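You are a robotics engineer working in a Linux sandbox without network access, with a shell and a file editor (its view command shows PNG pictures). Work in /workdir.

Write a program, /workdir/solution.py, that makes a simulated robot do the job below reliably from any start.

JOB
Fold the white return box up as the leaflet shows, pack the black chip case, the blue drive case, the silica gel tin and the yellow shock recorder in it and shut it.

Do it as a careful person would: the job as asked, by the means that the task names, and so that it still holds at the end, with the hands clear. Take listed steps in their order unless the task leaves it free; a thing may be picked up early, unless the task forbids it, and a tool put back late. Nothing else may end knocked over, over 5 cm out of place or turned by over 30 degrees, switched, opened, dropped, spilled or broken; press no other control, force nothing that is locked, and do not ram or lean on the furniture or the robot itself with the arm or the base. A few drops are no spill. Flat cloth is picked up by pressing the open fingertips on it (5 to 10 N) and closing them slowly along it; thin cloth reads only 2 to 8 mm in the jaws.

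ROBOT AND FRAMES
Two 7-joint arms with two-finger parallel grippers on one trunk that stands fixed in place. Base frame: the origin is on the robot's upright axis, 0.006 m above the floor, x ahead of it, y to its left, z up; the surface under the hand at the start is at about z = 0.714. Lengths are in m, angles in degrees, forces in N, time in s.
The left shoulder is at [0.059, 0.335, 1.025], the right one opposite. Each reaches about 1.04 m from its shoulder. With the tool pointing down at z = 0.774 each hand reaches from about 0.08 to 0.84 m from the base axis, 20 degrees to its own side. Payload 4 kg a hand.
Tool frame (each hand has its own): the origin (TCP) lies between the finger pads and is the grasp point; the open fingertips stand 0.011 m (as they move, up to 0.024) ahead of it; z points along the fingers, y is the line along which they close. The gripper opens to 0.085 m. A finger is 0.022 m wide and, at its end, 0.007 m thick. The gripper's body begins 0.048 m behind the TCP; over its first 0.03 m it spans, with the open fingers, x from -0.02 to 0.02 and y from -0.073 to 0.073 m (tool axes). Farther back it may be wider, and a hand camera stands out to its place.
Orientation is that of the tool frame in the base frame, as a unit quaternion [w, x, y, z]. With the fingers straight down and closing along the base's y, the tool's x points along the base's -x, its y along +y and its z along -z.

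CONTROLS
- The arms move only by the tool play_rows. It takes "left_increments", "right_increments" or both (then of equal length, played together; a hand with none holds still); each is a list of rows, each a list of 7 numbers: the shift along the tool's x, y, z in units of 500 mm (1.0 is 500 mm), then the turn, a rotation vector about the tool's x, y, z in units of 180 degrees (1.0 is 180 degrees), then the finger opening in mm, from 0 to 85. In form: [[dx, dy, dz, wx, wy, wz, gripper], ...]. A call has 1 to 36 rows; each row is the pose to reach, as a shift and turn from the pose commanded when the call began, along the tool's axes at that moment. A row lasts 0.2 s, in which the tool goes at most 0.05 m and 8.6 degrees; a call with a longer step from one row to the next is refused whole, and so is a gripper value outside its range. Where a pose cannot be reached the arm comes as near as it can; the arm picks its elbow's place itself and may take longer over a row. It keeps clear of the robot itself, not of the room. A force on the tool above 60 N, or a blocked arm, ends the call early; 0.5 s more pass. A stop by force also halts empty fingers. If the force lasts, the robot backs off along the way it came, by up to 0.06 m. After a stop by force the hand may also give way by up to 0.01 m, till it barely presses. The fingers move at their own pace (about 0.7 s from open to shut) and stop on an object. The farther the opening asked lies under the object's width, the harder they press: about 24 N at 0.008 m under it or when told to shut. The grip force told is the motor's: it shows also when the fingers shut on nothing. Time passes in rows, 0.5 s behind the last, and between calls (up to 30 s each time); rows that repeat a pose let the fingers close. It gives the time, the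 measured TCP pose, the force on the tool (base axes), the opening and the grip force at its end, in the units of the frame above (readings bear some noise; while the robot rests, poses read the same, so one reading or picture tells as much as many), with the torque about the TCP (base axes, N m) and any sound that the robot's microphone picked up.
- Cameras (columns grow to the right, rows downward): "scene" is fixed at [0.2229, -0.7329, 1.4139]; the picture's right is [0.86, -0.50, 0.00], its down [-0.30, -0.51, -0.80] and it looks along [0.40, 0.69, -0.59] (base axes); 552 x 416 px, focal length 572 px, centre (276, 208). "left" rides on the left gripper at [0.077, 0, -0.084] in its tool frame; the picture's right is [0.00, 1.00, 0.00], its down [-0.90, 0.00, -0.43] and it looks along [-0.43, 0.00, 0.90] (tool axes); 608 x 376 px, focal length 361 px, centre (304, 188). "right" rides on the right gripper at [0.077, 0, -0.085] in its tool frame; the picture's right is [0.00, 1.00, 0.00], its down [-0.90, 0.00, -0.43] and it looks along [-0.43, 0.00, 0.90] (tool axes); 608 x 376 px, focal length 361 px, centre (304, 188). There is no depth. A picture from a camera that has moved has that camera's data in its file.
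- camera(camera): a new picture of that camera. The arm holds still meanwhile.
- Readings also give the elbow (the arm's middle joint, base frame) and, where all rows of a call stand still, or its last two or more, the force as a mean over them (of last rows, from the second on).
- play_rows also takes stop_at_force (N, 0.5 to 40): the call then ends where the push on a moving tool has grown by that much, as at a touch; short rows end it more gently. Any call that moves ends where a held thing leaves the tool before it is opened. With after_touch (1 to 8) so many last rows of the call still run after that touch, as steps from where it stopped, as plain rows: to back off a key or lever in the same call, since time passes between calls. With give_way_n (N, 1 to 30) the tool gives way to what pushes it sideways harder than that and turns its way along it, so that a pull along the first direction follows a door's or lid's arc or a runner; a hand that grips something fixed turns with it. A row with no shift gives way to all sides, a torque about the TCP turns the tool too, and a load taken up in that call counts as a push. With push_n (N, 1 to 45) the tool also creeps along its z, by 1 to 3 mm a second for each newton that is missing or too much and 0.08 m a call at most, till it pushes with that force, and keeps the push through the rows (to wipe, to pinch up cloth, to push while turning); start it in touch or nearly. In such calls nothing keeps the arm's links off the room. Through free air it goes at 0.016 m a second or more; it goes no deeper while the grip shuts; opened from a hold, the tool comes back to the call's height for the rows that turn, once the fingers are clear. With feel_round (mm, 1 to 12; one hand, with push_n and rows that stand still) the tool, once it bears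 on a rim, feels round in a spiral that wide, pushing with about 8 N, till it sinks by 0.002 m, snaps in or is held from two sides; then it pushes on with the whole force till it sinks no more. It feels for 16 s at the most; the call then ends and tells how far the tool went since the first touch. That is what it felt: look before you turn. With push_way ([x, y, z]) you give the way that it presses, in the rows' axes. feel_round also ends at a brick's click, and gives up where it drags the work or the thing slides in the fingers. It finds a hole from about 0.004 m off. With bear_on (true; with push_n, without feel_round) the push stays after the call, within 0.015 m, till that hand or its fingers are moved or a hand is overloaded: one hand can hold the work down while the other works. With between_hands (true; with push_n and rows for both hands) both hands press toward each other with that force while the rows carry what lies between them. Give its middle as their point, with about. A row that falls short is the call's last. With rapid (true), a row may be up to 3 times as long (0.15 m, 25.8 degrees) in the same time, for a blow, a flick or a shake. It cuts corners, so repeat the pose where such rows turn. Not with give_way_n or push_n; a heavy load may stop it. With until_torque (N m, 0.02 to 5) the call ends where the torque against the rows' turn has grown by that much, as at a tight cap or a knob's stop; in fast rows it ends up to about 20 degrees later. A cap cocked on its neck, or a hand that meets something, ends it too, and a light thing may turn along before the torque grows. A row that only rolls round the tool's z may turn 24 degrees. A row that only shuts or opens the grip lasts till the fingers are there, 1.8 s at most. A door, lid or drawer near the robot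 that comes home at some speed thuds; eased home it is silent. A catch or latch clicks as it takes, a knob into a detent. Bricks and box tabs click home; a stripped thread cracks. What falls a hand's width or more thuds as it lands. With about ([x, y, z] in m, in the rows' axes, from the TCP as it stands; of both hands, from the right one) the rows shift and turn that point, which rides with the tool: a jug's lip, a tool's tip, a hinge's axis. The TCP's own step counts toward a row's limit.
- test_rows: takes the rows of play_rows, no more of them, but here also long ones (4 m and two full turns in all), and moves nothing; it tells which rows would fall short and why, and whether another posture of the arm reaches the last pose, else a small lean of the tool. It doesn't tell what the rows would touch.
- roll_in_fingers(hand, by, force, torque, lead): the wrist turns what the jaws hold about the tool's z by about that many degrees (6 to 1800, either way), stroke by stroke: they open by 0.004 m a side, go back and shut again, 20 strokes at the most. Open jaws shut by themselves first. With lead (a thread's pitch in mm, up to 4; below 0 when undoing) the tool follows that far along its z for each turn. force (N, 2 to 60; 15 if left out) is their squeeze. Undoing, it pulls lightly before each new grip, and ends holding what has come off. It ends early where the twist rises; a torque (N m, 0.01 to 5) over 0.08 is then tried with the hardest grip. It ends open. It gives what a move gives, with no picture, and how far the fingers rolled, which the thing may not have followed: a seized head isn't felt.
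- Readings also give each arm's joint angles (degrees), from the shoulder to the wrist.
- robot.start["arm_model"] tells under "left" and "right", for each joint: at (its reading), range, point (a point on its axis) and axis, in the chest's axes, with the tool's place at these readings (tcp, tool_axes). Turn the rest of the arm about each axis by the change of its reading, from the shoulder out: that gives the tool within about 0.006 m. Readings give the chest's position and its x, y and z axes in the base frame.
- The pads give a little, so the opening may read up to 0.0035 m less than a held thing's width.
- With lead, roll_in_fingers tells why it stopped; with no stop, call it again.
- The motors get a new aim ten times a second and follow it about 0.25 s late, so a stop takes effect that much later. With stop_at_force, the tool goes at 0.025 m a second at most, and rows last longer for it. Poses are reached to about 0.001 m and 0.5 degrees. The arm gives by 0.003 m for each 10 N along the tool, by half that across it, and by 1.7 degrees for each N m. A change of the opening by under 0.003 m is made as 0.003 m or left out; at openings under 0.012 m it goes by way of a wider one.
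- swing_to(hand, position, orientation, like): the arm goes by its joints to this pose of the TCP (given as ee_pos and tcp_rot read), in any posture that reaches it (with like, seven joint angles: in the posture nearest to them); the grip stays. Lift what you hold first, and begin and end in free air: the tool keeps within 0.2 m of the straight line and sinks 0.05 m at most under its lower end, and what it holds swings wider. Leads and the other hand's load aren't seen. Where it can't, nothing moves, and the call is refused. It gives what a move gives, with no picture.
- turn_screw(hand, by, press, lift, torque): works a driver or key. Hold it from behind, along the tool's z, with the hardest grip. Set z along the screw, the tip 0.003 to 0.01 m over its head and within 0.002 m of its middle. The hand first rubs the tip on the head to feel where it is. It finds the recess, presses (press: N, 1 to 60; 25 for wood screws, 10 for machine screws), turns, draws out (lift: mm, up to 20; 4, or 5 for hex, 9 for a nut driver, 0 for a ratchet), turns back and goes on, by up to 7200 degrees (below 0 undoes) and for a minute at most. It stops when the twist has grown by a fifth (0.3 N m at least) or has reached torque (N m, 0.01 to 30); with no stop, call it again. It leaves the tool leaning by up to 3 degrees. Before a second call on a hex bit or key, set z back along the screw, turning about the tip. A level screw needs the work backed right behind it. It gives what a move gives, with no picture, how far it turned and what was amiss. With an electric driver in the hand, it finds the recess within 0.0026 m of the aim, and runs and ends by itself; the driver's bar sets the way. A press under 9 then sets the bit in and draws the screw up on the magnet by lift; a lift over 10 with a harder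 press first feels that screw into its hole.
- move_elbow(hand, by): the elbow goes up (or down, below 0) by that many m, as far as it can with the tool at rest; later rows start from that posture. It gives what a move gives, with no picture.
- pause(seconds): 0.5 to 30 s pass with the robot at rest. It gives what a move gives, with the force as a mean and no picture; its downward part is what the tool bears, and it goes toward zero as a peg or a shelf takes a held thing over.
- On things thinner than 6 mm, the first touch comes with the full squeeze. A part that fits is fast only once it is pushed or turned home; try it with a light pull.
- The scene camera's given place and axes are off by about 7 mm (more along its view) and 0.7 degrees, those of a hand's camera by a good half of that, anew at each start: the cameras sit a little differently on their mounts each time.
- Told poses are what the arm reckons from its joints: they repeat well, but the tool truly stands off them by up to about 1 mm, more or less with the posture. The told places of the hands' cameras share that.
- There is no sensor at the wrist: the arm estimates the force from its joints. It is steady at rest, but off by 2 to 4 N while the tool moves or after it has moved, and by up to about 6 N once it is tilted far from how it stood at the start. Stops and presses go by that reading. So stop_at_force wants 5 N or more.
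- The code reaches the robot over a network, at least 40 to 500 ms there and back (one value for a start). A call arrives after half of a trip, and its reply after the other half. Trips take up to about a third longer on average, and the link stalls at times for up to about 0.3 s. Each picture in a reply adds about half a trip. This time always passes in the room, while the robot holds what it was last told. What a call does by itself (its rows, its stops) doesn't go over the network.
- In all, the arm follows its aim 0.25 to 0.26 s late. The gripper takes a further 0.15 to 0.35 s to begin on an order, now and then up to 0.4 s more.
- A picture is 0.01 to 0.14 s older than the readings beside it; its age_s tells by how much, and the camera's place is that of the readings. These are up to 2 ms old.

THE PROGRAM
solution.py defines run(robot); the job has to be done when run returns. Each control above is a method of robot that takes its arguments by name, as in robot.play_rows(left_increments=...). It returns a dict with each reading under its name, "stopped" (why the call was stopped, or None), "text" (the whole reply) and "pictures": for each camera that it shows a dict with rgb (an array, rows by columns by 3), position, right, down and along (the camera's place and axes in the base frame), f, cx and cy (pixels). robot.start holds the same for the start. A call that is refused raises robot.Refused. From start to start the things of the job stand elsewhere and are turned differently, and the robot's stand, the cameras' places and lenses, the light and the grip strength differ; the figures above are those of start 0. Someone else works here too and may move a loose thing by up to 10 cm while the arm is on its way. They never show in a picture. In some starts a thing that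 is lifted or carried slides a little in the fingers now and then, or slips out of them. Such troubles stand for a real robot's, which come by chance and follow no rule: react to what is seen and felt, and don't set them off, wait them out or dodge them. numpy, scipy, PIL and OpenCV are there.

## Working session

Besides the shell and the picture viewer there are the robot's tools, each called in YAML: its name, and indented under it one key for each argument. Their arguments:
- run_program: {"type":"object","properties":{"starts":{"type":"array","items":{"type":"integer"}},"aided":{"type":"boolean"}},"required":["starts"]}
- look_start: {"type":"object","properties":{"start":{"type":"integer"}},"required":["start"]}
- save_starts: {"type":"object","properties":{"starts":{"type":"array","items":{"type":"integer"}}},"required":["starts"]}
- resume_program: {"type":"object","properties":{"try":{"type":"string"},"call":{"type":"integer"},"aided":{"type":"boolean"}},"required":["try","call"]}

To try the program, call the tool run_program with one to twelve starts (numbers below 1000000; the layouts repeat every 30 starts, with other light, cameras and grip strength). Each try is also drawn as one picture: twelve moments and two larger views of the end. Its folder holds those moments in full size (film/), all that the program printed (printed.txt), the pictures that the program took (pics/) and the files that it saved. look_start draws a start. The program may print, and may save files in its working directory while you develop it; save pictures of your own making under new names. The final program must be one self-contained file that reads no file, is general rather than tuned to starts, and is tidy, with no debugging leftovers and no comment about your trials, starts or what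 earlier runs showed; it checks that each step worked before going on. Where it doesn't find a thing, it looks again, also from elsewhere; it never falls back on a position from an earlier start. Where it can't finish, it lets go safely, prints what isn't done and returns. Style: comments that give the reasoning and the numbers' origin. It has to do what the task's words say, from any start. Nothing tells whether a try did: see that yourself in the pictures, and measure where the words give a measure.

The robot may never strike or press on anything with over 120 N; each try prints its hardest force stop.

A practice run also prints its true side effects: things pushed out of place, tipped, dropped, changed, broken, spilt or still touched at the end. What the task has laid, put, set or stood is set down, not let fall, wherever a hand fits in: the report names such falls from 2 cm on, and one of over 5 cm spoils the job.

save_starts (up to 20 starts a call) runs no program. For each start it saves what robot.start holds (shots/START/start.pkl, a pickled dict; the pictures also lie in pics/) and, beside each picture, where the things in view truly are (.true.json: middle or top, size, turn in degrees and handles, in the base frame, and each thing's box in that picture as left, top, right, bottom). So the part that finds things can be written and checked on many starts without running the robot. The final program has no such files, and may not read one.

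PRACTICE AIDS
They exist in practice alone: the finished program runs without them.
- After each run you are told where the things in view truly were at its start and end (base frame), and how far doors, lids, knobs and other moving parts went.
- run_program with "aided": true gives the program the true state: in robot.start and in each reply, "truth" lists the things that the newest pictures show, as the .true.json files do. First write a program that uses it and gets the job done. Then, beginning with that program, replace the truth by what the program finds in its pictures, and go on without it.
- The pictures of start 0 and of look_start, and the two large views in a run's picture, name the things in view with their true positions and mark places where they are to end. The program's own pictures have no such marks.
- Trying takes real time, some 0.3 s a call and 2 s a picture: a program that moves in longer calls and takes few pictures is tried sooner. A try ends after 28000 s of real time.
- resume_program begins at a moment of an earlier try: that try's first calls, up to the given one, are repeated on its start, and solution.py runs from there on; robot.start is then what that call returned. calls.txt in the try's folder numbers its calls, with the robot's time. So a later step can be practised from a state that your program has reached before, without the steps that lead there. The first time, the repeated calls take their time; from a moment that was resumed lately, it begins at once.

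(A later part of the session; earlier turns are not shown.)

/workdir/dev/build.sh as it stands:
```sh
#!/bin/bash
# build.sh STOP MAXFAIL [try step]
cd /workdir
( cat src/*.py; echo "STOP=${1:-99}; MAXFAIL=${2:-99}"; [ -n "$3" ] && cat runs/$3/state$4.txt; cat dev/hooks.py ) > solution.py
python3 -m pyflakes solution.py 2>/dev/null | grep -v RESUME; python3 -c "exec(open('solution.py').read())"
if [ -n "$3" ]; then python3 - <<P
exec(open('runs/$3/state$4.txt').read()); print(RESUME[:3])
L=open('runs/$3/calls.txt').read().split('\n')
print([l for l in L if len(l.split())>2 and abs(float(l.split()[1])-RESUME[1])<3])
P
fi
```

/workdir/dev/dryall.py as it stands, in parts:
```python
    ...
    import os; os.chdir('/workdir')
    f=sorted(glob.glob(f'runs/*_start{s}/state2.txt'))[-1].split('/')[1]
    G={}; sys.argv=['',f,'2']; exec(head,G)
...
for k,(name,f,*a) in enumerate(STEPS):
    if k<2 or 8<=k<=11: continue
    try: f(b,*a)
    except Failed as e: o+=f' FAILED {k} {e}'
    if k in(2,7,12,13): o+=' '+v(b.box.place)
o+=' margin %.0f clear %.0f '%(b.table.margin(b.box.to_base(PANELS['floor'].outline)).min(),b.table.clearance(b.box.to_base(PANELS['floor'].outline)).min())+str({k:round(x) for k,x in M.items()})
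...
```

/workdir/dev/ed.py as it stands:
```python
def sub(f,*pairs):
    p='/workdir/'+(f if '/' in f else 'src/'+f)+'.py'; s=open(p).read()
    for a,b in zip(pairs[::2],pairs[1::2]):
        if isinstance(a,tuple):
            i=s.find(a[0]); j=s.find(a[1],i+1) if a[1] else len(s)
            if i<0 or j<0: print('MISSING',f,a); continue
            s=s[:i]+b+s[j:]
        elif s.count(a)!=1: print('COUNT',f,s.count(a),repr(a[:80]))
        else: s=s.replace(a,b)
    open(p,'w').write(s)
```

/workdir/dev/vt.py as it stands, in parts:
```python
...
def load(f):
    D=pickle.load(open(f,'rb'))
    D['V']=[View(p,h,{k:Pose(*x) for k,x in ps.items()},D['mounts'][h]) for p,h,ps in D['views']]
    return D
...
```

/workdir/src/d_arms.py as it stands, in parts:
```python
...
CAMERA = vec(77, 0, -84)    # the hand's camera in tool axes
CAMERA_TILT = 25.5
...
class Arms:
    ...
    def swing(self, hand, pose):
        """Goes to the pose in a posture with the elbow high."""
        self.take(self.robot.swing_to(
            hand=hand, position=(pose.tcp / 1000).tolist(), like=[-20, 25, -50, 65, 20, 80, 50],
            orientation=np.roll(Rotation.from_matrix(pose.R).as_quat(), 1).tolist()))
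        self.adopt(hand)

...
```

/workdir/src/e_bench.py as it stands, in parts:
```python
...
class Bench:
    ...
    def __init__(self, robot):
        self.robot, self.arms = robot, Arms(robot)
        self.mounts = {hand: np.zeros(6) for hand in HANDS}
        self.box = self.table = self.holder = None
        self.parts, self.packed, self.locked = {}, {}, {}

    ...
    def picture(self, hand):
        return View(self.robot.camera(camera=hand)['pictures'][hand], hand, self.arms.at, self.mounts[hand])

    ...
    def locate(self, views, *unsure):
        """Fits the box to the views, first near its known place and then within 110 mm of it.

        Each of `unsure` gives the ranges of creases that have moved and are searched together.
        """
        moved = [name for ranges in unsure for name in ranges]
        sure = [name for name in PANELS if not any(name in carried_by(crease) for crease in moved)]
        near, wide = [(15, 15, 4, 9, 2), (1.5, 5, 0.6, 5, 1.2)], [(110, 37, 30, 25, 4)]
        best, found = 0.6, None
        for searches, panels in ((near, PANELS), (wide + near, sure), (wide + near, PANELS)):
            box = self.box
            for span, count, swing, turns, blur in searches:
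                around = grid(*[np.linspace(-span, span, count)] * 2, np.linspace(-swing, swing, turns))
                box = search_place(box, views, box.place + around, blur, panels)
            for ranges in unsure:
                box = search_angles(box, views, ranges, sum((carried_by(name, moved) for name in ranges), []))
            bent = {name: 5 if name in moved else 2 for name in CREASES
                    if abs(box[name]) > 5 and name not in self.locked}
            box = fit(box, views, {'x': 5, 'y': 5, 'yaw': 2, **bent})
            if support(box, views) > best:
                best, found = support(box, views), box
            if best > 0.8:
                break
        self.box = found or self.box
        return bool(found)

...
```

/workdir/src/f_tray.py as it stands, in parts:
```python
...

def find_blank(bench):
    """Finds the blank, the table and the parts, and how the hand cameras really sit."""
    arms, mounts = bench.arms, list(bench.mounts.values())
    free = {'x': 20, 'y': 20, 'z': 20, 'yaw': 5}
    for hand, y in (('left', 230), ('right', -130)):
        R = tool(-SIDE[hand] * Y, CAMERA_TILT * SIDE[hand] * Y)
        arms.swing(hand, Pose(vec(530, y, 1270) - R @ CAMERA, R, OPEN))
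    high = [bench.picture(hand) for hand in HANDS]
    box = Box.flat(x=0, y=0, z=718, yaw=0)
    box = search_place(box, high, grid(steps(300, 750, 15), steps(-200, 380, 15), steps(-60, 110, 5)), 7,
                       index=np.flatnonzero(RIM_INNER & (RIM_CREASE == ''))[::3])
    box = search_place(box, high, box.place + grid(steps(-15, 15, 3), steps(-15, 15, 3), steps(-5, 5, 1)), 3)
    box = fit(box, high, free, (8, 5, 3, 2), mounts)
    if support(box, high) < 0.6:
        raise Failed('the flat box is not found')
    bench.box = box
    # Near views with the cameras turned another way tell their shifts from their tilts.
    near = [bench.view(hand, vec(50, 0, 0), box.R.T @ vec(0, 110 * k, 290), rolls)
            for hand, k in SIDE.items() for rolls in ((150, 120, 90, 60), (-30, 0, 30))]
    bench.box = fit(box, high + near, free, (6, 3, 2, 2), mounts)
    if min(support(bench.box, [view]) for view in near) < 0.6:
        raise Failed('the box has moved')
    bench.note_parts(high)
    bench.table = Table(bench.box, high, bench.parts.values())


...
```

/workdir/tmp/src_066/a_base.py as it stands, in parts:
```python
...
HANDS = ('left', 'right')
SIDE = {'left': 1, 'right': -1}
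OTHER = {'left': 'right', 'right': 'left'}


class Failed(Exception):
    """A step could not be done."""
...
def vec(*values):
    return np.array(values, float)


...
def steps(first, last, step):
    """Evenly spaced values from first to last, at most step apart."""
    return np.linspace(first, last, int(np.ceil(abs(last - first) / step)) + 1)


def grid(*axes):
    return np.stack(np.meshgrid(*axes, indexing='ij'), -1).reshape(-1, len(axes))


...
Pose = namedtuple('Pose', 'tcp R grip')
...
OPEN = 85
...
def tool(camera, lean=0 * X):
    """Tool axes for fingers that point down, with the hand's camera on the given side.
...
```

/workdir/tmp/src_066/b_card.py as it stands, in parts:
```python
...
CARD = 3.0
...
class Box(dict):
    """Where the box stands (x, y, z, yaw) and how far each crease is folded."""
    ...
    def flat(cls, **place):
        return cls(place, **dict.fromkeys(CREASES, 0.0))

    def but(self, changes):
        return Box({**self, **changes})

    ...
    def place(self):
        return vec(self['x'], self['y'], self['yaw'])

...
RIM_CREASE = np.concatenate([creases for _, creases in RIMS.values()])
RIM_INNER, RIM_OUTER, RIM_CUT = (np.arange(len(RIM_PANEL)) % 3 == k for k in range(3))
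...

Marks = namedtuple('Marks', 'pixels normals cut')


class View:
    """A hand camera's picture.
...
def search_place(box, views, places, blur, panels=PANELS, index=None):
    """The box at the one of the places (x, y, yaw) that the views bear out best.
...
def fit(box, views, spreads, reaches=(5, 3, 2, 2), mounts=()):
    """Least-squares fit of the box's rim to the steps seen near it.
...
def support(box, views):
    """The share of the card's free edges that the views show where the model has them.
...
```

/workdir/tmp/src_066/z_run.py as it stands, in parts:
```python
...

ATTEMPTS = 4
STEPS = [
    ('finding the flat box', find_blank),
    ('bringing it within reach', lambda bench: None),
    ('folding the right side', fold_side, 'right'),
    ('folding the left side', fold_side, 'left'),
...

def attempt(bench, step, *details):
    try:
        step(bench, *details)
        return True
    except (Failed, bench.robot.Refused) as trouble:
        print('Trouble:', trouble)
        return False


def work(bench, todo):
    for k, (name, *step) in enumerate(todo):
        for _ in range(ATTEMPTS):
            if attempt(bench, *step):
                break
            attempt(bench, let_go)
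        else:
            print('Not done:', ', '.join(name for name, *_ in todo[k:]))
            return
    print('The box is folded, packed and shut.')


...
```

View /workdir/tmp/m.png

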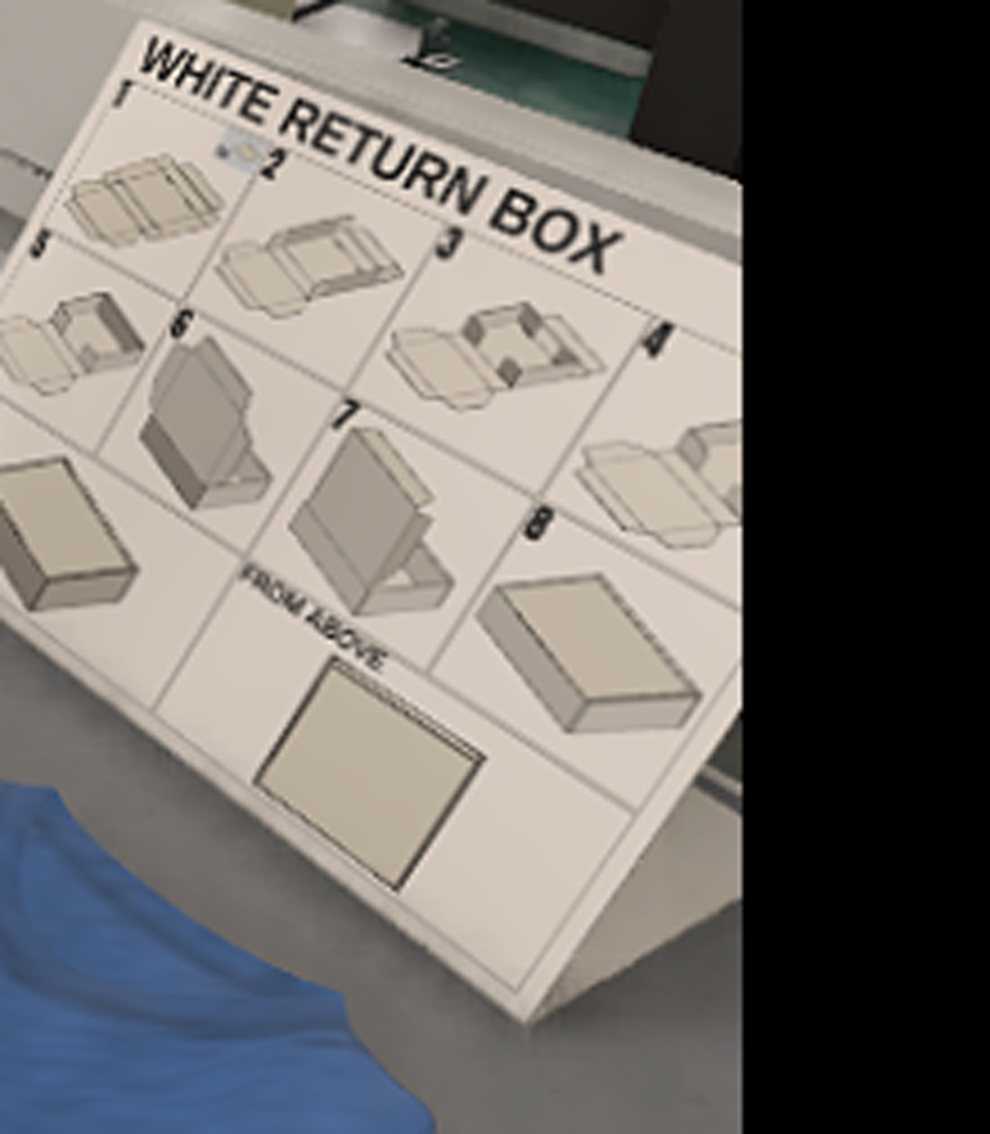

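```bash
cd /workdir; cat > tmp/e1.py <<'E'
exec(open('/workdir/dev/ed.py').read())
sub('z_run',"    ('bringing it within reach', lambda bench: None),\n","",
"ATTEMPTS = 4\nSTEPS = [","""ATTEMPTS = 4
# The leaflet's order, with the packing before the lid comes up.  Each step starts from a
# fresh look or a firm grip and checks its own result, so it can be tried again as it is.
STEPS = [""",
"def attempt(bench, step, *details):\n",'def attempt(bench, step, *details):\n    """Runs the step and tells whether it worked."""\n',
"def work(bench, todo):\n",'def work(bench, todo):\n    """Goes through the steps, letting go of everything after each failed attempt."""\n')
sub('f_tray',('def find_blank(','    # Near views'),'''def search_blank(bench, x, y, yaws):
    """Searches two pictures from 0.55 m over the table, one on each side of (x, y), for the flat blank."""
    for hand, k in SIDE.items():
        R = tool(-k * Y, CAMERA_TILT * k * Y)
        bench.arms.swing(hand, Pose(vec(x, y + 180 * k, TABLE + 556) - R @ CAMERA, R, OPEN))
    views = [bench.picture(hand) for hand in HANDS]
    places = grid(x + steps(-225, 225, 15), y + steps(-255, 330, 15), yaws)
    box = search_place(Box.flat(x=0, y=0, z=TABLE + CARD, yaw=0), views, places, 7,
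                       index=np.flatnonzero(RIM_INNER & (RIM_CREASE == ''))[::3])
    box = search_place(box, views, box.place + grid(steps(-15, 15, 3), steps(-15, 15, 3), steps(-5, 5, 1)), 3)
    return box, views


def find_blank(bench):
    """Finds the blank, the table and the parts, and how the hand cameras really sit."""
    free = {'x': 20, 'y': 20, 'z': 20, 'yaw': 5}
    # First with the lid pointing away from the robot, then from elsewhere and turned any way.
    for x, y, yaws in ((530, 50, (-60, 110)), (450, 130, (-180, 175)), (560, -50, (-180, 175))):
        bench.mounts = {hand: np.zeros(6) for hand in HANDS}
        mounts = list(bench.mounts.values())
        box, high = search_blank(bench, x, y, steps(*yaws, 5))
        box = fit(box, high, free, (8, 5, 3, 2), mounts)
        if support(box, high) > FOUND:
            break
    else:
        raise Failed('the flat box is not found')
    bench.box = box
''',"for view in near) < 0.6:","for view in near) < FOUND:")
sub('e_bench',"best, found = 0.6, None","best, found = FOUND, None","if best > 0.8:","if best > SURE:",
"""        self.mounts = {hand: np.zeros(6) for hand in HANDS}
        self.box = self.table = self.holder = None
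""","""        self.mounts = self.box = self.table = self.holder = None
""")
sub('b_card',"Marks = namedtuple('Marks', 'pixels normals cut')\n","""Marks = namedtuple('Marks', 'pixels normals cut')
# Shares of the card's edges that a fit has to explain; clutter alone explains up to about half.
FOUND, SURE = 0.6, 0.8
""")
sub('a_base',"OTHER = {'left': 'right', 'right': 'left'}\n","OTHER = {'left': 'right', 'right': 'left'}\nTABLE = 714     # its stated height, from which the fit in the pictures starts\n")
sub('dev/dryall',"if k<2 or 8<=k<=11","if k<1 or 7<=k<=10","k in(2,7,12,13)","k in(1,6,11,12)","f'runs/*_start{s}/state2.txt'))[-1]","f'runs/0[0-6]*_start{s}/state2.txt'))[-1]")
E
python tmp/e1.py; cat src/*.py > tmp/final.py; python -m pyflakes tmp/final.py; python - <<'E'
import re,ast
s=open('/workdir/tmp/final.py').read()
t=ast.parse(s)
names=[n.name for n in ast.walk(t) if isinstance(n,(ast.FunctionDef,ast.ClassDef))]+[x.id for n in t.body if isinstance(n,ast.Assign) for x in ast.walk(n.targets[0]) if isinstance(x,ast.Name)]
print([n for n in names if len(re.findall(r'\b'+n+r'\b',s))<2])
print(len(s.split('\n')),[i+1 for i,l in enumerate(s.split('\n')) if len(l)>120])
print([ (m.start(),len(m.group(1))) for m in re.finditer(r'(\n+)# ----',s) if len(m.group(1))!=3])
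E
python -m pycodestyle --max-line-length=120 tmp/final.py 2>&1 | head; grep -h "LOOK" runs/06[5-9]*/log.txt | awk '{print $2,$4}' | sort | uniq -c | head -12
```

```text
['run']
1926 []
[]
python3.13: No module named pycodestyle
      1 True 0.78
      1 True 0.79
      1 True 0.82
      2 True 0.83
      3 True 0.84
      6 True 0.85
      6 True 0.86
      6 True 0.87
     16 True 0.88
     17 True 0.89
     24 True 0.90
     29 True 0.91
python3.13: No module named pyflakes
```

```bash
cd /workdir; cat > dev/lint.py <<'E'
import symtable,builtins,sys,ast
s=open(sys.argv[1]).read(); T=symtable.symtable(s,'f','exec'); G={x.get_name() for x in T.get_symbols() if x.is_assigned() or x.is_imported() or x.is_namespace()}|set(dir(builtins))
def frees(t): return {x.get_name() for c in t.get_children() for x in c.get_symbols() if x.is_free()}
def walk(t):
    for x in t.get_symbols():
        n=x.get_name()
        if x.is_global() and n not in G: print('undefined',n,t.get_name())
        if t.get_type()=='function' and x.is_local() and not x.is_referenced() and n not in frees(t) and n[0] not in '_.': print('unused',n,t.get_name())
    for c in t.get_children(): walk(c)
walk(T)
E
python dev/lint.py tmp/final.py; dev/build.sh 99 3; cat dev/vt.py | head -12; cat > tmp/q5.py <<'E'
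exec(open('/workdir/dev/vt.py').read())
import time
rng=np.random.default_rng(0)
for f in ['069_start24','069_start0','066_start14','068_start22']:
    D=load(sorted(glob.glob('runs/'+f+'/parts*.pkl'))[0]); b=Box(D['after']); V=D['V']
    class A: 
        def swing(*a): pass
    class Bn:
        arms=A()
        def picture(s,h): return V[h=='right']
    t0=time.time(); box,_=search_blank(Bn(),530,50,steps(-180,175,5)); print(f,box.place.round(),b.place.round(),round(time.time()-t0,1))
    print([round(support(fit(b.but(dict(zip(('x','y','yaw'),b.place+rng.normal(0,1,3)*[60,60,30]))),V,{'x':5,'y':5,'yaw':2}),V),2).item() for _ in range(12)], round(support(fit(b.but({'yaw':b['yaw']+180}),V,{'x':5,'y':5,'yaw':2}),V),2))
E
python tmp/q5.py
```

```text
unused tip hand_balls
unused half hand_balls
unused poses __init__
unused but carried_by
unused points errors
unused box support
unused hue colours_of
unused best_line find_edges
unused points margin
unused lean crossing
unused last_lean crossing
unused self rows
unused row rows
unused self fill_in
unused path fill_in
unused first fill_in
unused goal fill_in
unused swing fill_in
unused done move
unused height route
unused R plans
unused views note_parts
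unused card plan_shift
unused self catch
unused shift plans
unused aside plans
unused lean plans
unused camera plans
unused behind raise_front
unused y plans
unused R plans
unused y plans
unused y genexpr
unused R genexpr
unused lean genexpr
unused camera genexpr
unused bench choose_spot
unused part choose_spot
unused plan carry
unused swing plan
unused tip slide_tray
unused R slide_tray
unused place slide_tray
unused lean plans
unused rest stand_lid
unused grip stand_lid
unused distance stand_lid
unused hand roll
unused camera press_lid
unused pivot tuck_flap
unused name work
import pickle,time,sys,glob
for _f in sorted(glob.glob('/workdir/src/*.py')): exec(compile(open(_f).read(),_f,'exec'))
np.set_printoptions(precision=2,suppress=True,linewidth=200)
SH={'left side':'LS','right side':'RS','left front ear':'LFE','right front ear':'RFE','left back ear':'LBE','right back ear':'RBE','front wall':'FW','wall top':'WT','inner wall':'IW','back wall':'BW','lid':'LID','left wing':'LW','right wing':'RW','flap':'FL'}
def load(f):
    D=pickle.load(open(f,'rb'))
    D['V']=[View(p,h,{k:Pose(*x) for k,x in ps.items()},D['mounts'][h]) for p,h,ps in D['views']]
    return D
def draw(box,v,s=1.5):
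    im=cv2.resize(v.rgb.astype('u1'),None,fx=s,fy=s,interpolation=cv2.INTER_CUBIC)
    if box is None: return im
    i=box.shown(v); m=box.marks(v,i); p=m.pixels; o=v.misses(m,2)
069_start24 [545.  74.  67.] [544.  74.  67.] 4.6
[0.12, 0.18, 0.11, 0.15, 0.08, 0.08, 0.25, 0.07, 0.1, 0.1, 0.13, 0.12] 0.63
069_start0 [491. 116.  20.] [490. 117.  20.] 4.5
[0.06, 0.06, 0.11, 0.03, 0.06, 0.1, 0.06, 0.05, 0.11, 0.12, 0.03, 0.07] 0.56
066_start14 [389.  92. -10.] [389.  92. -10.] 4.7
[0.05, 0.04, 0.09, 0.07, 0.06, 0.06, 0.06, 0.08, 0.05, 0.03, 0.06, 0.05] 0.51
068_start22 [401. 239.  24.] [401. 241.  24.] 4.6
[0.07, 0.99, 0.07, 0.07, 0.05, 0.07, 0.09, 0.09, 0.06, 0.03, 0.04, 0.1] 0.56
```

```bash
cd /workdir && ls src dev && grep -n "FOUND" -r src && grep -n -B6 -A3 "^FOUND, SURE" src/b_card.py
```

```text
dev:
build.sh
c1.py
dry.py
dryall.py
e1.py
e10.py
e11.py
e12.py
e13.py
e14.py
e15.py
e16.py
e17.py
e18.py
e19.py
e2.py
e20.py
e21.py
e22.py
e23.py
e3.py
e4.py
e5.py
e6.py
e7.py
e8.py
e9.py
ed.py
hooks.py
lay.py
lib0.py
lint.py
mont.py
ortho.py
prim.py
relook.py
rl.sh
show.py
st.sh
t1.py
t2.py
t3.py
t4.py
t5.py
t6.py
t7.py
t8.py
t9.py
top.py
vt.py

src:
a_base.py
b_card.py
c_scene.py
d_arms.py
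e_bench.py
f_tray.py
g_pack.py
h_lid.py
z_run.py
src/f_tray.py:25:        if support(box, high) > FOUND:
src/f_tray.py:34:    if min(support(bench.box, [view]) for view in near) < FOUND:
src/b_card.py:187:FOUND, SURE = 0.6, 0.8
src/e_bench.py:118:        best, found = FOUND, None
181-
182-
183-# ------------------------------------------------------------------- pictures
184-
185-Marks = namedtuple('Marks', 'pixels normals cut')
186-# Shares of the card's edges that a fit has to explain; clutter alone explains up to about half.
187:FOUND, SURE = 0.6, 0.8
188-
189-
190-class View:
```

```bash
cd /workdir && cat src/a_base.py src/b_card.py
```

```text
"""Fold the white return box, pack the four parts in it and shut it.

Lengths are in mm, angles in degrees and forces in N; metres appear only where
the robot is spoken to.  The box frame has its origin on the table under the
middle of the box's floor, x toward the lid, y to the left and z up.

The card keeps only about 0.6 of the angle that a crease was bent to, and a
crease takes about 0.3 N m while the whole box weighs about 1 N.  So every
crease is bent well past where it is to stay, and one hand always holds the box
while the other works.  A hinged model of the card is fitted to the hand
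cameras' pictures before and after each step.
"""
import re
from collections import namedtuple

import cv2
import numpy as np
from scipy import ndimage
from scipy.optimize import linear_sum_assignment
from scipy.spatial.distance import cdist
from scipy.spatial.transform import Rotation

X, Y, Z = np.eye(3)
HANDS = ('left', 'right')
SIDE = {'left': 1, 'right': -1}
OTHER = {'left': 'right', 'right': 'left'}
TABLE = 714     # its stated height, from which the fit in the pictures starts


class Failed(Exception):
    """A step could not be done."""


class OutOfReach(Failed):
    """An arm could not follow its path."""


# ------------------------------------------------------------------ geometry

def vec(*values):
    return np.array(values, float)


def unit(v):
    return v / np.maximum(np.linalg.norm(v, axis=-1, keepdims=True), 1e-9)


def cos(angle):
    return np.cos(np.radians(angle))


def sin(angle):
    return np.sin(np.radians(angle))


def heading(v):
    return np.degrees(np.arctan2(v[1], v[0]))


def wrap(angle, period=360):
    return (angle + period / 2) % period - period / 2


def turn(axis, angle):
    return cv2.Rodrigues(unit(axis) * np.radians(angle))[0]


def rotation_vector(R):
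    return Rotation.from_matrix(R).as_rotvec(degrees=True)


def arc(outward, angle):
    """The level direction `outward`, raised by the angle."""
    return outward * cos(angle) + Z * sin(angle)


def level(v):
    return v * [1, 1, 0]


def excess(value):
    return np.maximum(value, 0)


def steps(first, last, step):
    """Evenly spaced values from first to last, at most step apart."""
    return np.linspace(first, last, int(np.ceil(abs(last - first) / step)) + 1)


def grid(*axes):
    return np.stack(np.meshgrid(*axes, indexing='ij'), -1).reshape(-1, len(axes))


def placed(points, places):
    """The points turned and shifted to each of the places (x, y, yaw)."""
    c, s = cos(places[:, 2:]), sin(places[:, 2:])
    x, y, z = np.asarray(points, float).T
    return np.stack([c * x - s * y + places[:, :1], s * x + c * y + places[:, 1:2],
                     z + 0 * c], -1)


# ---------------------------------------------------------------- the gripper

Pose = namedtuple('Pose', 'tcp R grip')
FINGER_WIDTH, FINGER_THICKNESS = 22, 7
OPEN = 85


def tip_ahead(grip):
    """The fingertips swing forward from 11 to 24 mm past the TCP as they close."""
    return np.interp(grip, [0, 20, 35, 50, 65, 75, 85], [24, 23.8, 22.7, 20.7, 17.5, 14.7, 11])


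def tip_of(pose):
    return pose.tcp + pose.R[:, 2] * tip_ahead(pose.grip)


def shifted(pose, by):
    return pose._replace(tcp=pose.tcp + by)


def opened(pose, grip):
    return pose._replace(grip=grip)


def backed(pose, distance):
    return shifted(pose, -distance * pose.R[:, 2])


def dip(R):
    """How far the lower corner of a leaning fingertip lies below its middle."""
    return FINGER_WIDTH / 2 * abs(R[2, 0])


def tool(camera, lean=0 * X):
    """Tool axes for fingers that point down, with the hand's camera on the given side.

    The hand's body leans toward `lean`, by as many degrees as that is long.
    """
    angle = np.linalg.norm(lean)
    z = -Z * cos(angle) - unit(lean) * sin(angle)
    x = unit(camera - z * (camera @ z))
    return np.column_stack([x, np.cross(z, x), z])


def hand_balls(pose, with_body):
    """Centres and radii of balls that together cover a hand."""
    tip, half = tip_ahead(pose.grip), pose.grip / 2
    balls = [(x, half + out, tip - back, radius) for x in (-6, 6)
             for out, back, radius in ((4, 4, 8), (6, 16, 10), (7, 30, 11), (12, 46, 16))]
    balls += [(0, 52, -62, 24)]
    if with_body:
        balls += [(0, 0, z, 50) for z in (-85, -135, -190, -250, -310)] + [(68, 25, -100, 34)]
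    balls = np.array([(x, k * y, z, r) for x, y, z, r in balls for k in (1, -1)])
    return pose.tcp + balls[:, :3] @ pose.R.T, balls[:, 3]


# ------------------------------------------------------------------- the card
# Creases and outlines of the flat blank, measured in pictures of it.

CARD = 3.0
HALF_X, HALF_Y = 86.5, 101.5        # the floor's creases
WALL, BACK_WALL = 51.0, 52.0        # heights of the walls
EAR_X = 83.3                        # the ears' creases
WALL_TOP, INNER_WALL = 7.0, 48.5    # the front wall's top strip and inner leaf
LID, WING_Y, FLAP = 162.5, 97.0, 42.3
TAB_Y = (38, 74)                    # where the inner wall's tabs and their slots are
SLOT_X = (-81.8, -77.2)
FRONT_EDGE = HALF_X + WALL + WALL_TOP + INNER_WALL
LID_X = HALF_X + BACK_WALL

Panel = namedtuple('Panel', 'parent crease outward outline')


def flat_points(points):
    return np.array([(x, y, 0) for x, y in points], float)


def rectangle(xs, ys):
    return flat_points([(xs[0], ys[0]), (xs[1], ys[0]), (xs[1], ys[1]), (xs[0], ys[1])])


def make_panels():
    def strip(parent, near, length, half_width, far_half_width):
        far = near + np.sign(near) * length
        return Panel(parent, near * X, np.sign(near) * X, flat_points(
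            [(near, half_width), (far, far_half_width), (far, -far_half_width), (near, -half_width)]))

    panels = {
        'floor': Panel(None, None, None, rectangle((-HALF_X, HALF_X), (-HALF_Y, HALF_Y))),
        'front wall': strip('floor', -HALF_X, WALL, 103, 103),
        'wall top': strip('front wall', -HALF_X - WALL, WALL_TOP, 98.8, 98.8),
        'inner wall': strip('wall top', INNER_WALL - FRONT_EDGE, INNER_WALL, 98.8, 96),
        'back wall': strip('floor', HALF_X, BACK_WALL, HALF_Y, HALF_Y),
        'lid': strip('back wall', LID_X, LID, WING_Y, WING_Y),
        'flap': strip('lid', LID_X + LID, FLAP, 91.8, 80),
    }
    side = rectangle((-EAR_X, EAR_X), (HALF_Y, HALF_Y + WALL))
    ear = flat_points([(EAR_X, 104.7), (142.2, 104.7), (142.2, 140.6), (122, 150.6), (EAR_X, 150.6)])
    wing = flat_points([(144.3, WING_Y), (147.8, 108), (165, 125), (191, 139.5), (277.4, 139.5),
                        (294.4, WING_Y)])
    for hand, k in SIDE.items():
        panels[hand + ' side'] = Panel('floor', k * HALF_Y * Y, k * Y, side * [1, k, 1])
        for end, j in ((' front ear', -1), (' back ear', 1)):
            panels[hand + end] = Panel(hand + ' side', j * EAR_X * X, j * X, ear * [j, k, 1])
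        panels[hand + ' wing'] = Panel('lid', k * WING_Y * Y, k * Y, wing * [1, k, 1])
    return panels


PANELS = make_panels()
CREASES = list(PANELS)[1:]


def sides_of(outline):
    """Both ends and the outward normal of each side of a convex outline."""
    ends = np.roll(outline, -1, 0)
    normals = unit(np.cross(ends - outline, Z))
    normals *= np.sign(normals[0] @ (outline[0] - outline.mean(0)))
    return outline, ends, normals


def make_rim(name):
    """Points round a panel, and the crease that each lies on, if any.

    They come in threes: on the inner face, on the outer face and on the cut between them.
    A point is four vectors: its place, the ways along and across the edge, its face's normal.
    """
    creases = [n for n, p in PANELS.items() if p.parent and name in (n, p.parent)]
    sides = list(zip(*sides_of(PANELS[name].outline)))
    if name == 'floor':
        sides += [(a, b, -out) for k in (1, -1)
                  for a, b, out in zip(*sides_of(rectangle(SLOT_X, TAB_Y) * [1, k, 1]))]
    rim, on_crease = [], []
    for a, b, out in sides:
        crease = next((n for n in creases if np.allclose(
            (np.array([a, b]) - PANELS[n].crease) @ PANELS[n].outward, 0)), '')
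        count = int(np.linalg.norm(b - a) / 7.5)
        for k in range(count):
            point = a + (b - a) * (k + 0.5) / count
            if point[0] == -FRONT_EDGE and TAB_Y[0] < abs(point[1]) < TAB_Y[1]:
                point = point + CARD * out
            rim += [(point + CARD * Z, unit(b - a), out, Z), (point, unit(b - a), out, -Z),
                    (point + CARD / 2 * Z, unit(b - a), Z, out)]
            on_crease += [crease] * 3
    return np.array(rim), np.array(on_crease)


RIMS = {name: make_rim(name) for name in PANELS}


class Box(dict):
    """Where the box stands (x, y, z, yaw) and how far each crease is folded."""

    @classmethod
    def flat(cls, **place):
        return cls(place, **dict.fromkeys(CREASES, 0.0))

    def but(self, changes):
        return Box({**self, **changes})

    @property
    def R(self):
        return turn(Z, self['yaw'])

    @property
    def origin(self):
        return vec(self['x'], self['y'], self['z'])

    @property
    def place(self):
        return vec(self['x'], self['y'], self['yaw'])

    def to_base(self, point):
        return self.origin + np.asarray(point, float) @ self.R.T

    def to_box(self, point):
        return (point - self.origin) @ self.R

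    def pose(self, point, R, grip=0, aside=0):
        """The hand with its fingertips' middle, or the spot `aside` of it along y, at point."""
        R = self.R @ R
        return Pose(self.to_base(point) - R @ vec(0, aside, tip_ahead(grip)), R, grip)

    def frames(self):
        """For each panel, the turn and shift from the flat blank to the base frame."""
        frames = {'floor': (self.R, self.origin)}
        for name, panel in list(PANELS.items())[1:]:
            R, shift = frames[panel.parent]
            fold = turn(np.cross(panel.outward, Z), self[name])
            pivot = panel.crease + CARD / 2 * Z
            frames[name] = R @ fold, shift + R @ (pivot - fold @ pivot)
        return frames

    def rim(self):
        """The rims of all panels in the base frame."""
        return np.concatenate([RIMS[name][0] @ R.T + np.outer([1, 0, 0, 0], shift)
                               for name, (R, shift) in self.frames().items()])

    def gap(self, poses):
        """The least distance between a hand at any of the poses and the card's raised rims."""
        rim = self.rim()[RIM_CUT, 0]
        rim = rim[rim[:, 2] > self['z'] + 2 * CARD]
        return min((cdist(rim, balls) - radii).min(initial=100)
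                   for balls, radii in (hand_balls(pose, with_body=True) for pose in poses))

    def hides(self, eye, points):
        """Which points lie behind some panel, as seen from eye."""
        hidden = np.zeros(len(points), bool)
        for name, (R, shift) in self.frames().items():
            start, ray = (points - shift) @ R, unit(eye - points) @ R
            way = (CARD / 2 - start[:, 2]) / np.where(ray[:, 2] == 0, 1e-9, ray[:, 2])
            corners, _, normals = sides_of(PANELS[name].outline)
            outside = (start + way[:, None] * ray) @ normals.T - (corners * normals).sum(1)
            hidden |= (way > 0) & (outside.max(1) < CARD / 2)
        return hidden

    def shown(self, view, panels=PANELS):
        """The rim points that the view should show.

        A cut shows as a brown band where it faces the camera.  A face shows as
        a step from white to darker only where it is lit, which is from above.
        """
        rim = self.rim()
        facing = (unit(view.eye - rim[:, 0]) * rim[:, 3]).sum(1)
        sharp = np.isin(RIM_CREASE, [name for name in CREASES if self[name] > 60]) & RIM_OUTER
        clear = np.where(RIM_CUT, facing > 0.55, (facing > 0.15) & (rim[:, 3, 2] > 0.5))
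        index = np.flatnonzero(((RIM_CREASE == '') | sharp) & clear & np.isin(RIM_PANEL, list(panels)))
        return index[view.sees(rim[index, 0]) & ~self.hides(view.eye, rim[index, 0] + 2 * rim[index, 3])]

    def marks(self, view, index):
        """How these rim points lie in the picture."""
        return view.marks(*self.rim()[index, :3].swapaxes(0, 1), RIM_CUT[index])


RIM_PANEL = np.concatenate([[name] * len(rim) for name, (rim, _) in RIMS.items()])
RIM_CREASE = np.concatenate([creases for _, creases in RIMS.values()])
RIM_INNER, RIM_OUTER, RIM_CUT = (np.arange(len(RIM_PANEL)) % 3 == k for k in range(3))


# ------------------------------------------------------------------- pictures

Marks = namedtuple('Marks', 'pixels normals cut')
# Shares of the card's edges that a fit has to explain; clutter alone explains up to about half.
FOUND, SURE = 0.6, 0.8


class View:
    """A hand camera's picture.

    `mount` is how the camera sits off its told place (shift and turn along its
    own axes); all views of one hand share that array.
    """

    def __init__(self, picture, hand, poses, mount):
        self.hand, self.mount = hand, mount
        self.rgb = np.asarray(picture['rgb'], np.float32)
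        self.grey = cv2.GaussianBlur(self.rgb.mean(2), (0, 0), 0.7) + 5
        white = self.rgb[self.grey >= np.percentile(self.grey, 80)].mean(0)
        warmth = cv2.GaussianBlur(self.rgb[..., 0] / white[0] - self.rgb[..., 2] / white[2], (0, 0), 1)
        self.brown = ndimage.white_tophat(np.maximum(warmth, -0.06), 13)
        cast = self.rgb[self.rgb.min(2) > 0.7 * self.rgb.max(2)].mean(0)
        self.rgb = self.rgb * cast.mean() / cast
        self.told_eye = 1000 * np.array(picture['position'])
        self.told_axes = np.column_stack([picture[k] for k in ('right', 'down', 'along')])
        self.focal = picture['f']
        self.centre = vec(picture['cx'], picture['cy']) - 0.5
        self.size = vec(*self.grey.shape[::-1])
        balls = [hand_balls(poses[h], with_body=h != hand) for h in HANDS]
        self.balls, self.radii = (np.concatenate(part) for part in zip(*balls))
        self.fields = {}

    @property
    def eye(self):
        return self.told_eye + self.told_axes @ self.mount[:3]

    @property
    def axes(self):
        return self.told_axes @ cv2.Rodrigues(np.radians(self.mount[3:]))[0]

    def project(self, points):
        local = (points - self.eye) @ self.axes
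        return self.centre + self.focal * local[..., :2] / np.maximum(local[..., 2:], 1)

    def sees(self, points):
        """Which points are in the picture and not behind a hand."""
        pixels = self.project(points)
        to_balls = self.balls - self.eye
        grazing = np.sqrt(np.maximum((to_balls ** 2).sum(1) - self.radii ** 2, 0))
        rays = points - self.eye
        behind = np.linalg.norm(rays, axis=-1, keepdims=True) > grazing - self.radii
        covered = ((unit(rays) @ to_balls.T > grazing) & behind).any(-1)
        return ((pixels > 3) & (pixels < self.size - 4)).all(-1) & ~covered

    def from_above(self, points):
        """The colours at a grid of points, and which of the points are seen."""
        pixels = self.project(points).astype(np.float32)
        return cv2.remap(self.rgb, pixels, None, cv2.INTER_LINEAR), self.sees(points)

    def marks(self, points, along, across, cut):
        """Pixels of edge points, and the edges' outward normals in the picture."""
        pixels = self.project(points)
        normals = unit(self.project(points + along) - pixels)[..., ::-1] * [1, -1]
        outward = ((self.project(points + across) - pixels) * normals).sum(-1, keepdims=True)
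        return Marks(pixels, normals * np.sign(outward), cut)

    def match(self, marks, blur):
        """From 0 to 1, how clearly the picture has a step or a brown band at the marks."""
        def at(field, pixels):
            pixels = np.clip(np.rint(pixels), 0, self.size - 1).astype(int)
            return field[pixels[..., 1], pixels[..., 0]]

        if blur not in self.fields:
            slope = np.dstack(np.gradient(cv2.GaussianBlur(np.log(self.grey), (0, 0), blur))[::-1])
            self.fields[blur] = (-slope / np.hypot(np.linalg.norm(slope, axis=2, keepdims=True), 0.06 / blur),
                                 cv2.GaussianBlur(np.clip(self.brown / 0.08 - 0.2, 0, 1), (0, 0), blur) * blur)
        darkening, band = self.fields[blur]
        pixels, normals, cut = marks
        beside = sum(at(band, pixels + k * (2 * blur + 3) * normals) for k in (1, -1)) / 2
        return np.where(cut, np.clip(at(band, pixels) - beside, 0, 1),
                        excess((at(darkening, pixels) * normals).sum(-1)) ** 3)

    def misses(self, marks, reach):
        """How far along each mark's normal the nearest clear step or band lies; nan for none."""
        def profile(image):
            return sum(ndimage.map_coordinates(image, (lines + k * along).T[::-1], order=1, mode='nearest').T
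                       for k in (-3, -1, 1, 3)) / 4

        pixels, normals, cut = marks
        offsets = np.arange(-reach - 1.5, reach + 2, 0.5)
        lines = pixels[:, None] + offsets[:, None] * normals[:, None]
        along = normals[:, None, ::-1] * [1, -1]
        grey = profile(self.grey)
        strength = np.where(cut[:, None], 1.7 * profile(self.brown)[:, 2:-2],
                            (grey[:, :-4] - grey[:, 4:]) / grey.max(1, keepdims=True))
        before, peak, after = strength[:, :-2], strength[:, 1:-1], strength[:, 2:]
        offsets = offsets[3:-3]
        merit = peak * ((peak >= before) & (peak > after) & (peak > 0.06))
        best = np.arange(len(pixels)), (merit / (1 + (offsets / reach) ** 2)).argmax(1)
        between = (after[best] - before[best]) / np.maximum(
            2 * peak[best] - before[best] - after[best], 1e-9)
        return np.where(merit[best] > 0, offsets[best[1]] + between / 4, np.nan)


def search_place(box, views, places, blur, panels=PANELS, index=None):
    """The box at the one of the places (x, y, yaw) that the views bear out best.

    It goes by the rim points in `index`, or else by what is shown of the panels at its present place.
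    """
    score = np.zeros(len(places))
    for view in views:
        shown = box.shown(view, panels) if index is None else index
        rim = box.but({'x': 0, 'y': 0, 'yaw': 0}).rim()[shown]
        for first in range(0, len(places), 500):
            some = places[first:first + 500]
            ways = (placed(rim[:, k], some * [0, 0, 1]) for k in (1, 2))
            marks = view.marks(placed(rim[:, 0], some), *ways, RIM_CUT[shown])
            inside = ((marks.pixels > 0) & (marks.pixels < view.size)).all(-1)
            score[first:first + 500] += ((view.match(marks, blur) - 0.2) * inside).sum(1)
    return box.but(dict(zip(('x', 'y', 'yaw'), places[score.argmax()])))


def carried_by(name, but=()):
    """The panel and those that hang on it, as far as the creases in `but`."""
    return [name] + [further for child, panel in PANELS.items() if panel.parent == name and child not in but
                     for further in carried_by(child, but)]


def search_angles(box, views, ranges, panels):
    """The box with these creases at the angles at which the views bear the panels out best.

    Only the last crease needs fine steps, since it makes up for those before it.
    """
    def score(trial):
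        return (sum((view.match(trial.marks(view, trial.shown(view, panels)), 1.2) - 0.15).sum() for view in views)
                - 0.01 * sum(abs(trial[name] - box[name]) for name in ranges))

    *earlier, last = ranges.values()
    angles = grid(*(steps(*span, 5) for span in earlier), steps(*last, 2))
    return max((box.but(dict(zip(ranges, row))) for row in angles), key=score)


def fit(box, views, spreads, reaches=(5, 3, 2, 2), mounts=()):
    """Least-squares fit of the box's rim to the steps seen near it.

    `spreads` names the free values and how far each may be off.  The cameras'
    `mounts`, if given, are fitted along with them, in place.
    """
    names = list(spreads)
    expected = np.concatenate([[box[name] for name in names]] + [0 * m for m in mounts])
    spread = np.concatenate([list(spreads.values())] + [[3, 3, 7, 0.4, 0.4, 0.4] for _ in mounts])
    values = np.concatenate([expected[:len(names)], *mounts])

    def adopt(values):
        for mount, part in zip(mounts, values[len(names):].reshape(-1, 6)):
            mount[:] = part
        return box.but(dict(zip(names, values)))

    for reach in reaches:
        now, found = adopt(values), []
        for view in views:
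            index = now.shown(view)
            pixels, normals, _ = marks = now.marks(view, index)
            off = view.misses(marks, reach)
            good = np.isfinite(off)
            found.append((view, index[good], (pixels + off[:, None] * normals)[good], normals[good]))

        def errors(values):
            points = adopt(values).rim()[:, 0]
            return np.concatenate([((view.project(points[index]) - seen) * normals).sum(1)
                                   for view, index, seen, normals in found])

        error = errors(values)
        slopes = np.column_stack([(errors(values + nudge) - error) / 0.01
                                  for nudge in 0.01 * np.eye(len(values))])
        change = 0 * values
        for _ in range(4):
            weights = 1 / (1 + ((error + slopes @ change) / (0.35 * reach)) ** 2)
            change = np.linalg.solve(slopes.T * weights @ slopes + np.diag(spread ** -2.0),
                                     (expected - values) / spread ** 2 - slopes.T * weights @ error)
        values = values + change
    return adopt(values)


def support(box, views):
    """The share of the card's free edges that the views show where the model has them.

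    Creases don't count: they vanish where both their faces are lit alike.
    """
    shown = [box.shown(view) for view in views]
    misses = np.concatenate([view.misses(box.marks(view, index[RIM_CREASE[index] == '']), 2)
                             for view, index in zip(views, shown)])
    return np.isfinite(misses).sum() / (len(misses) + 2)
```

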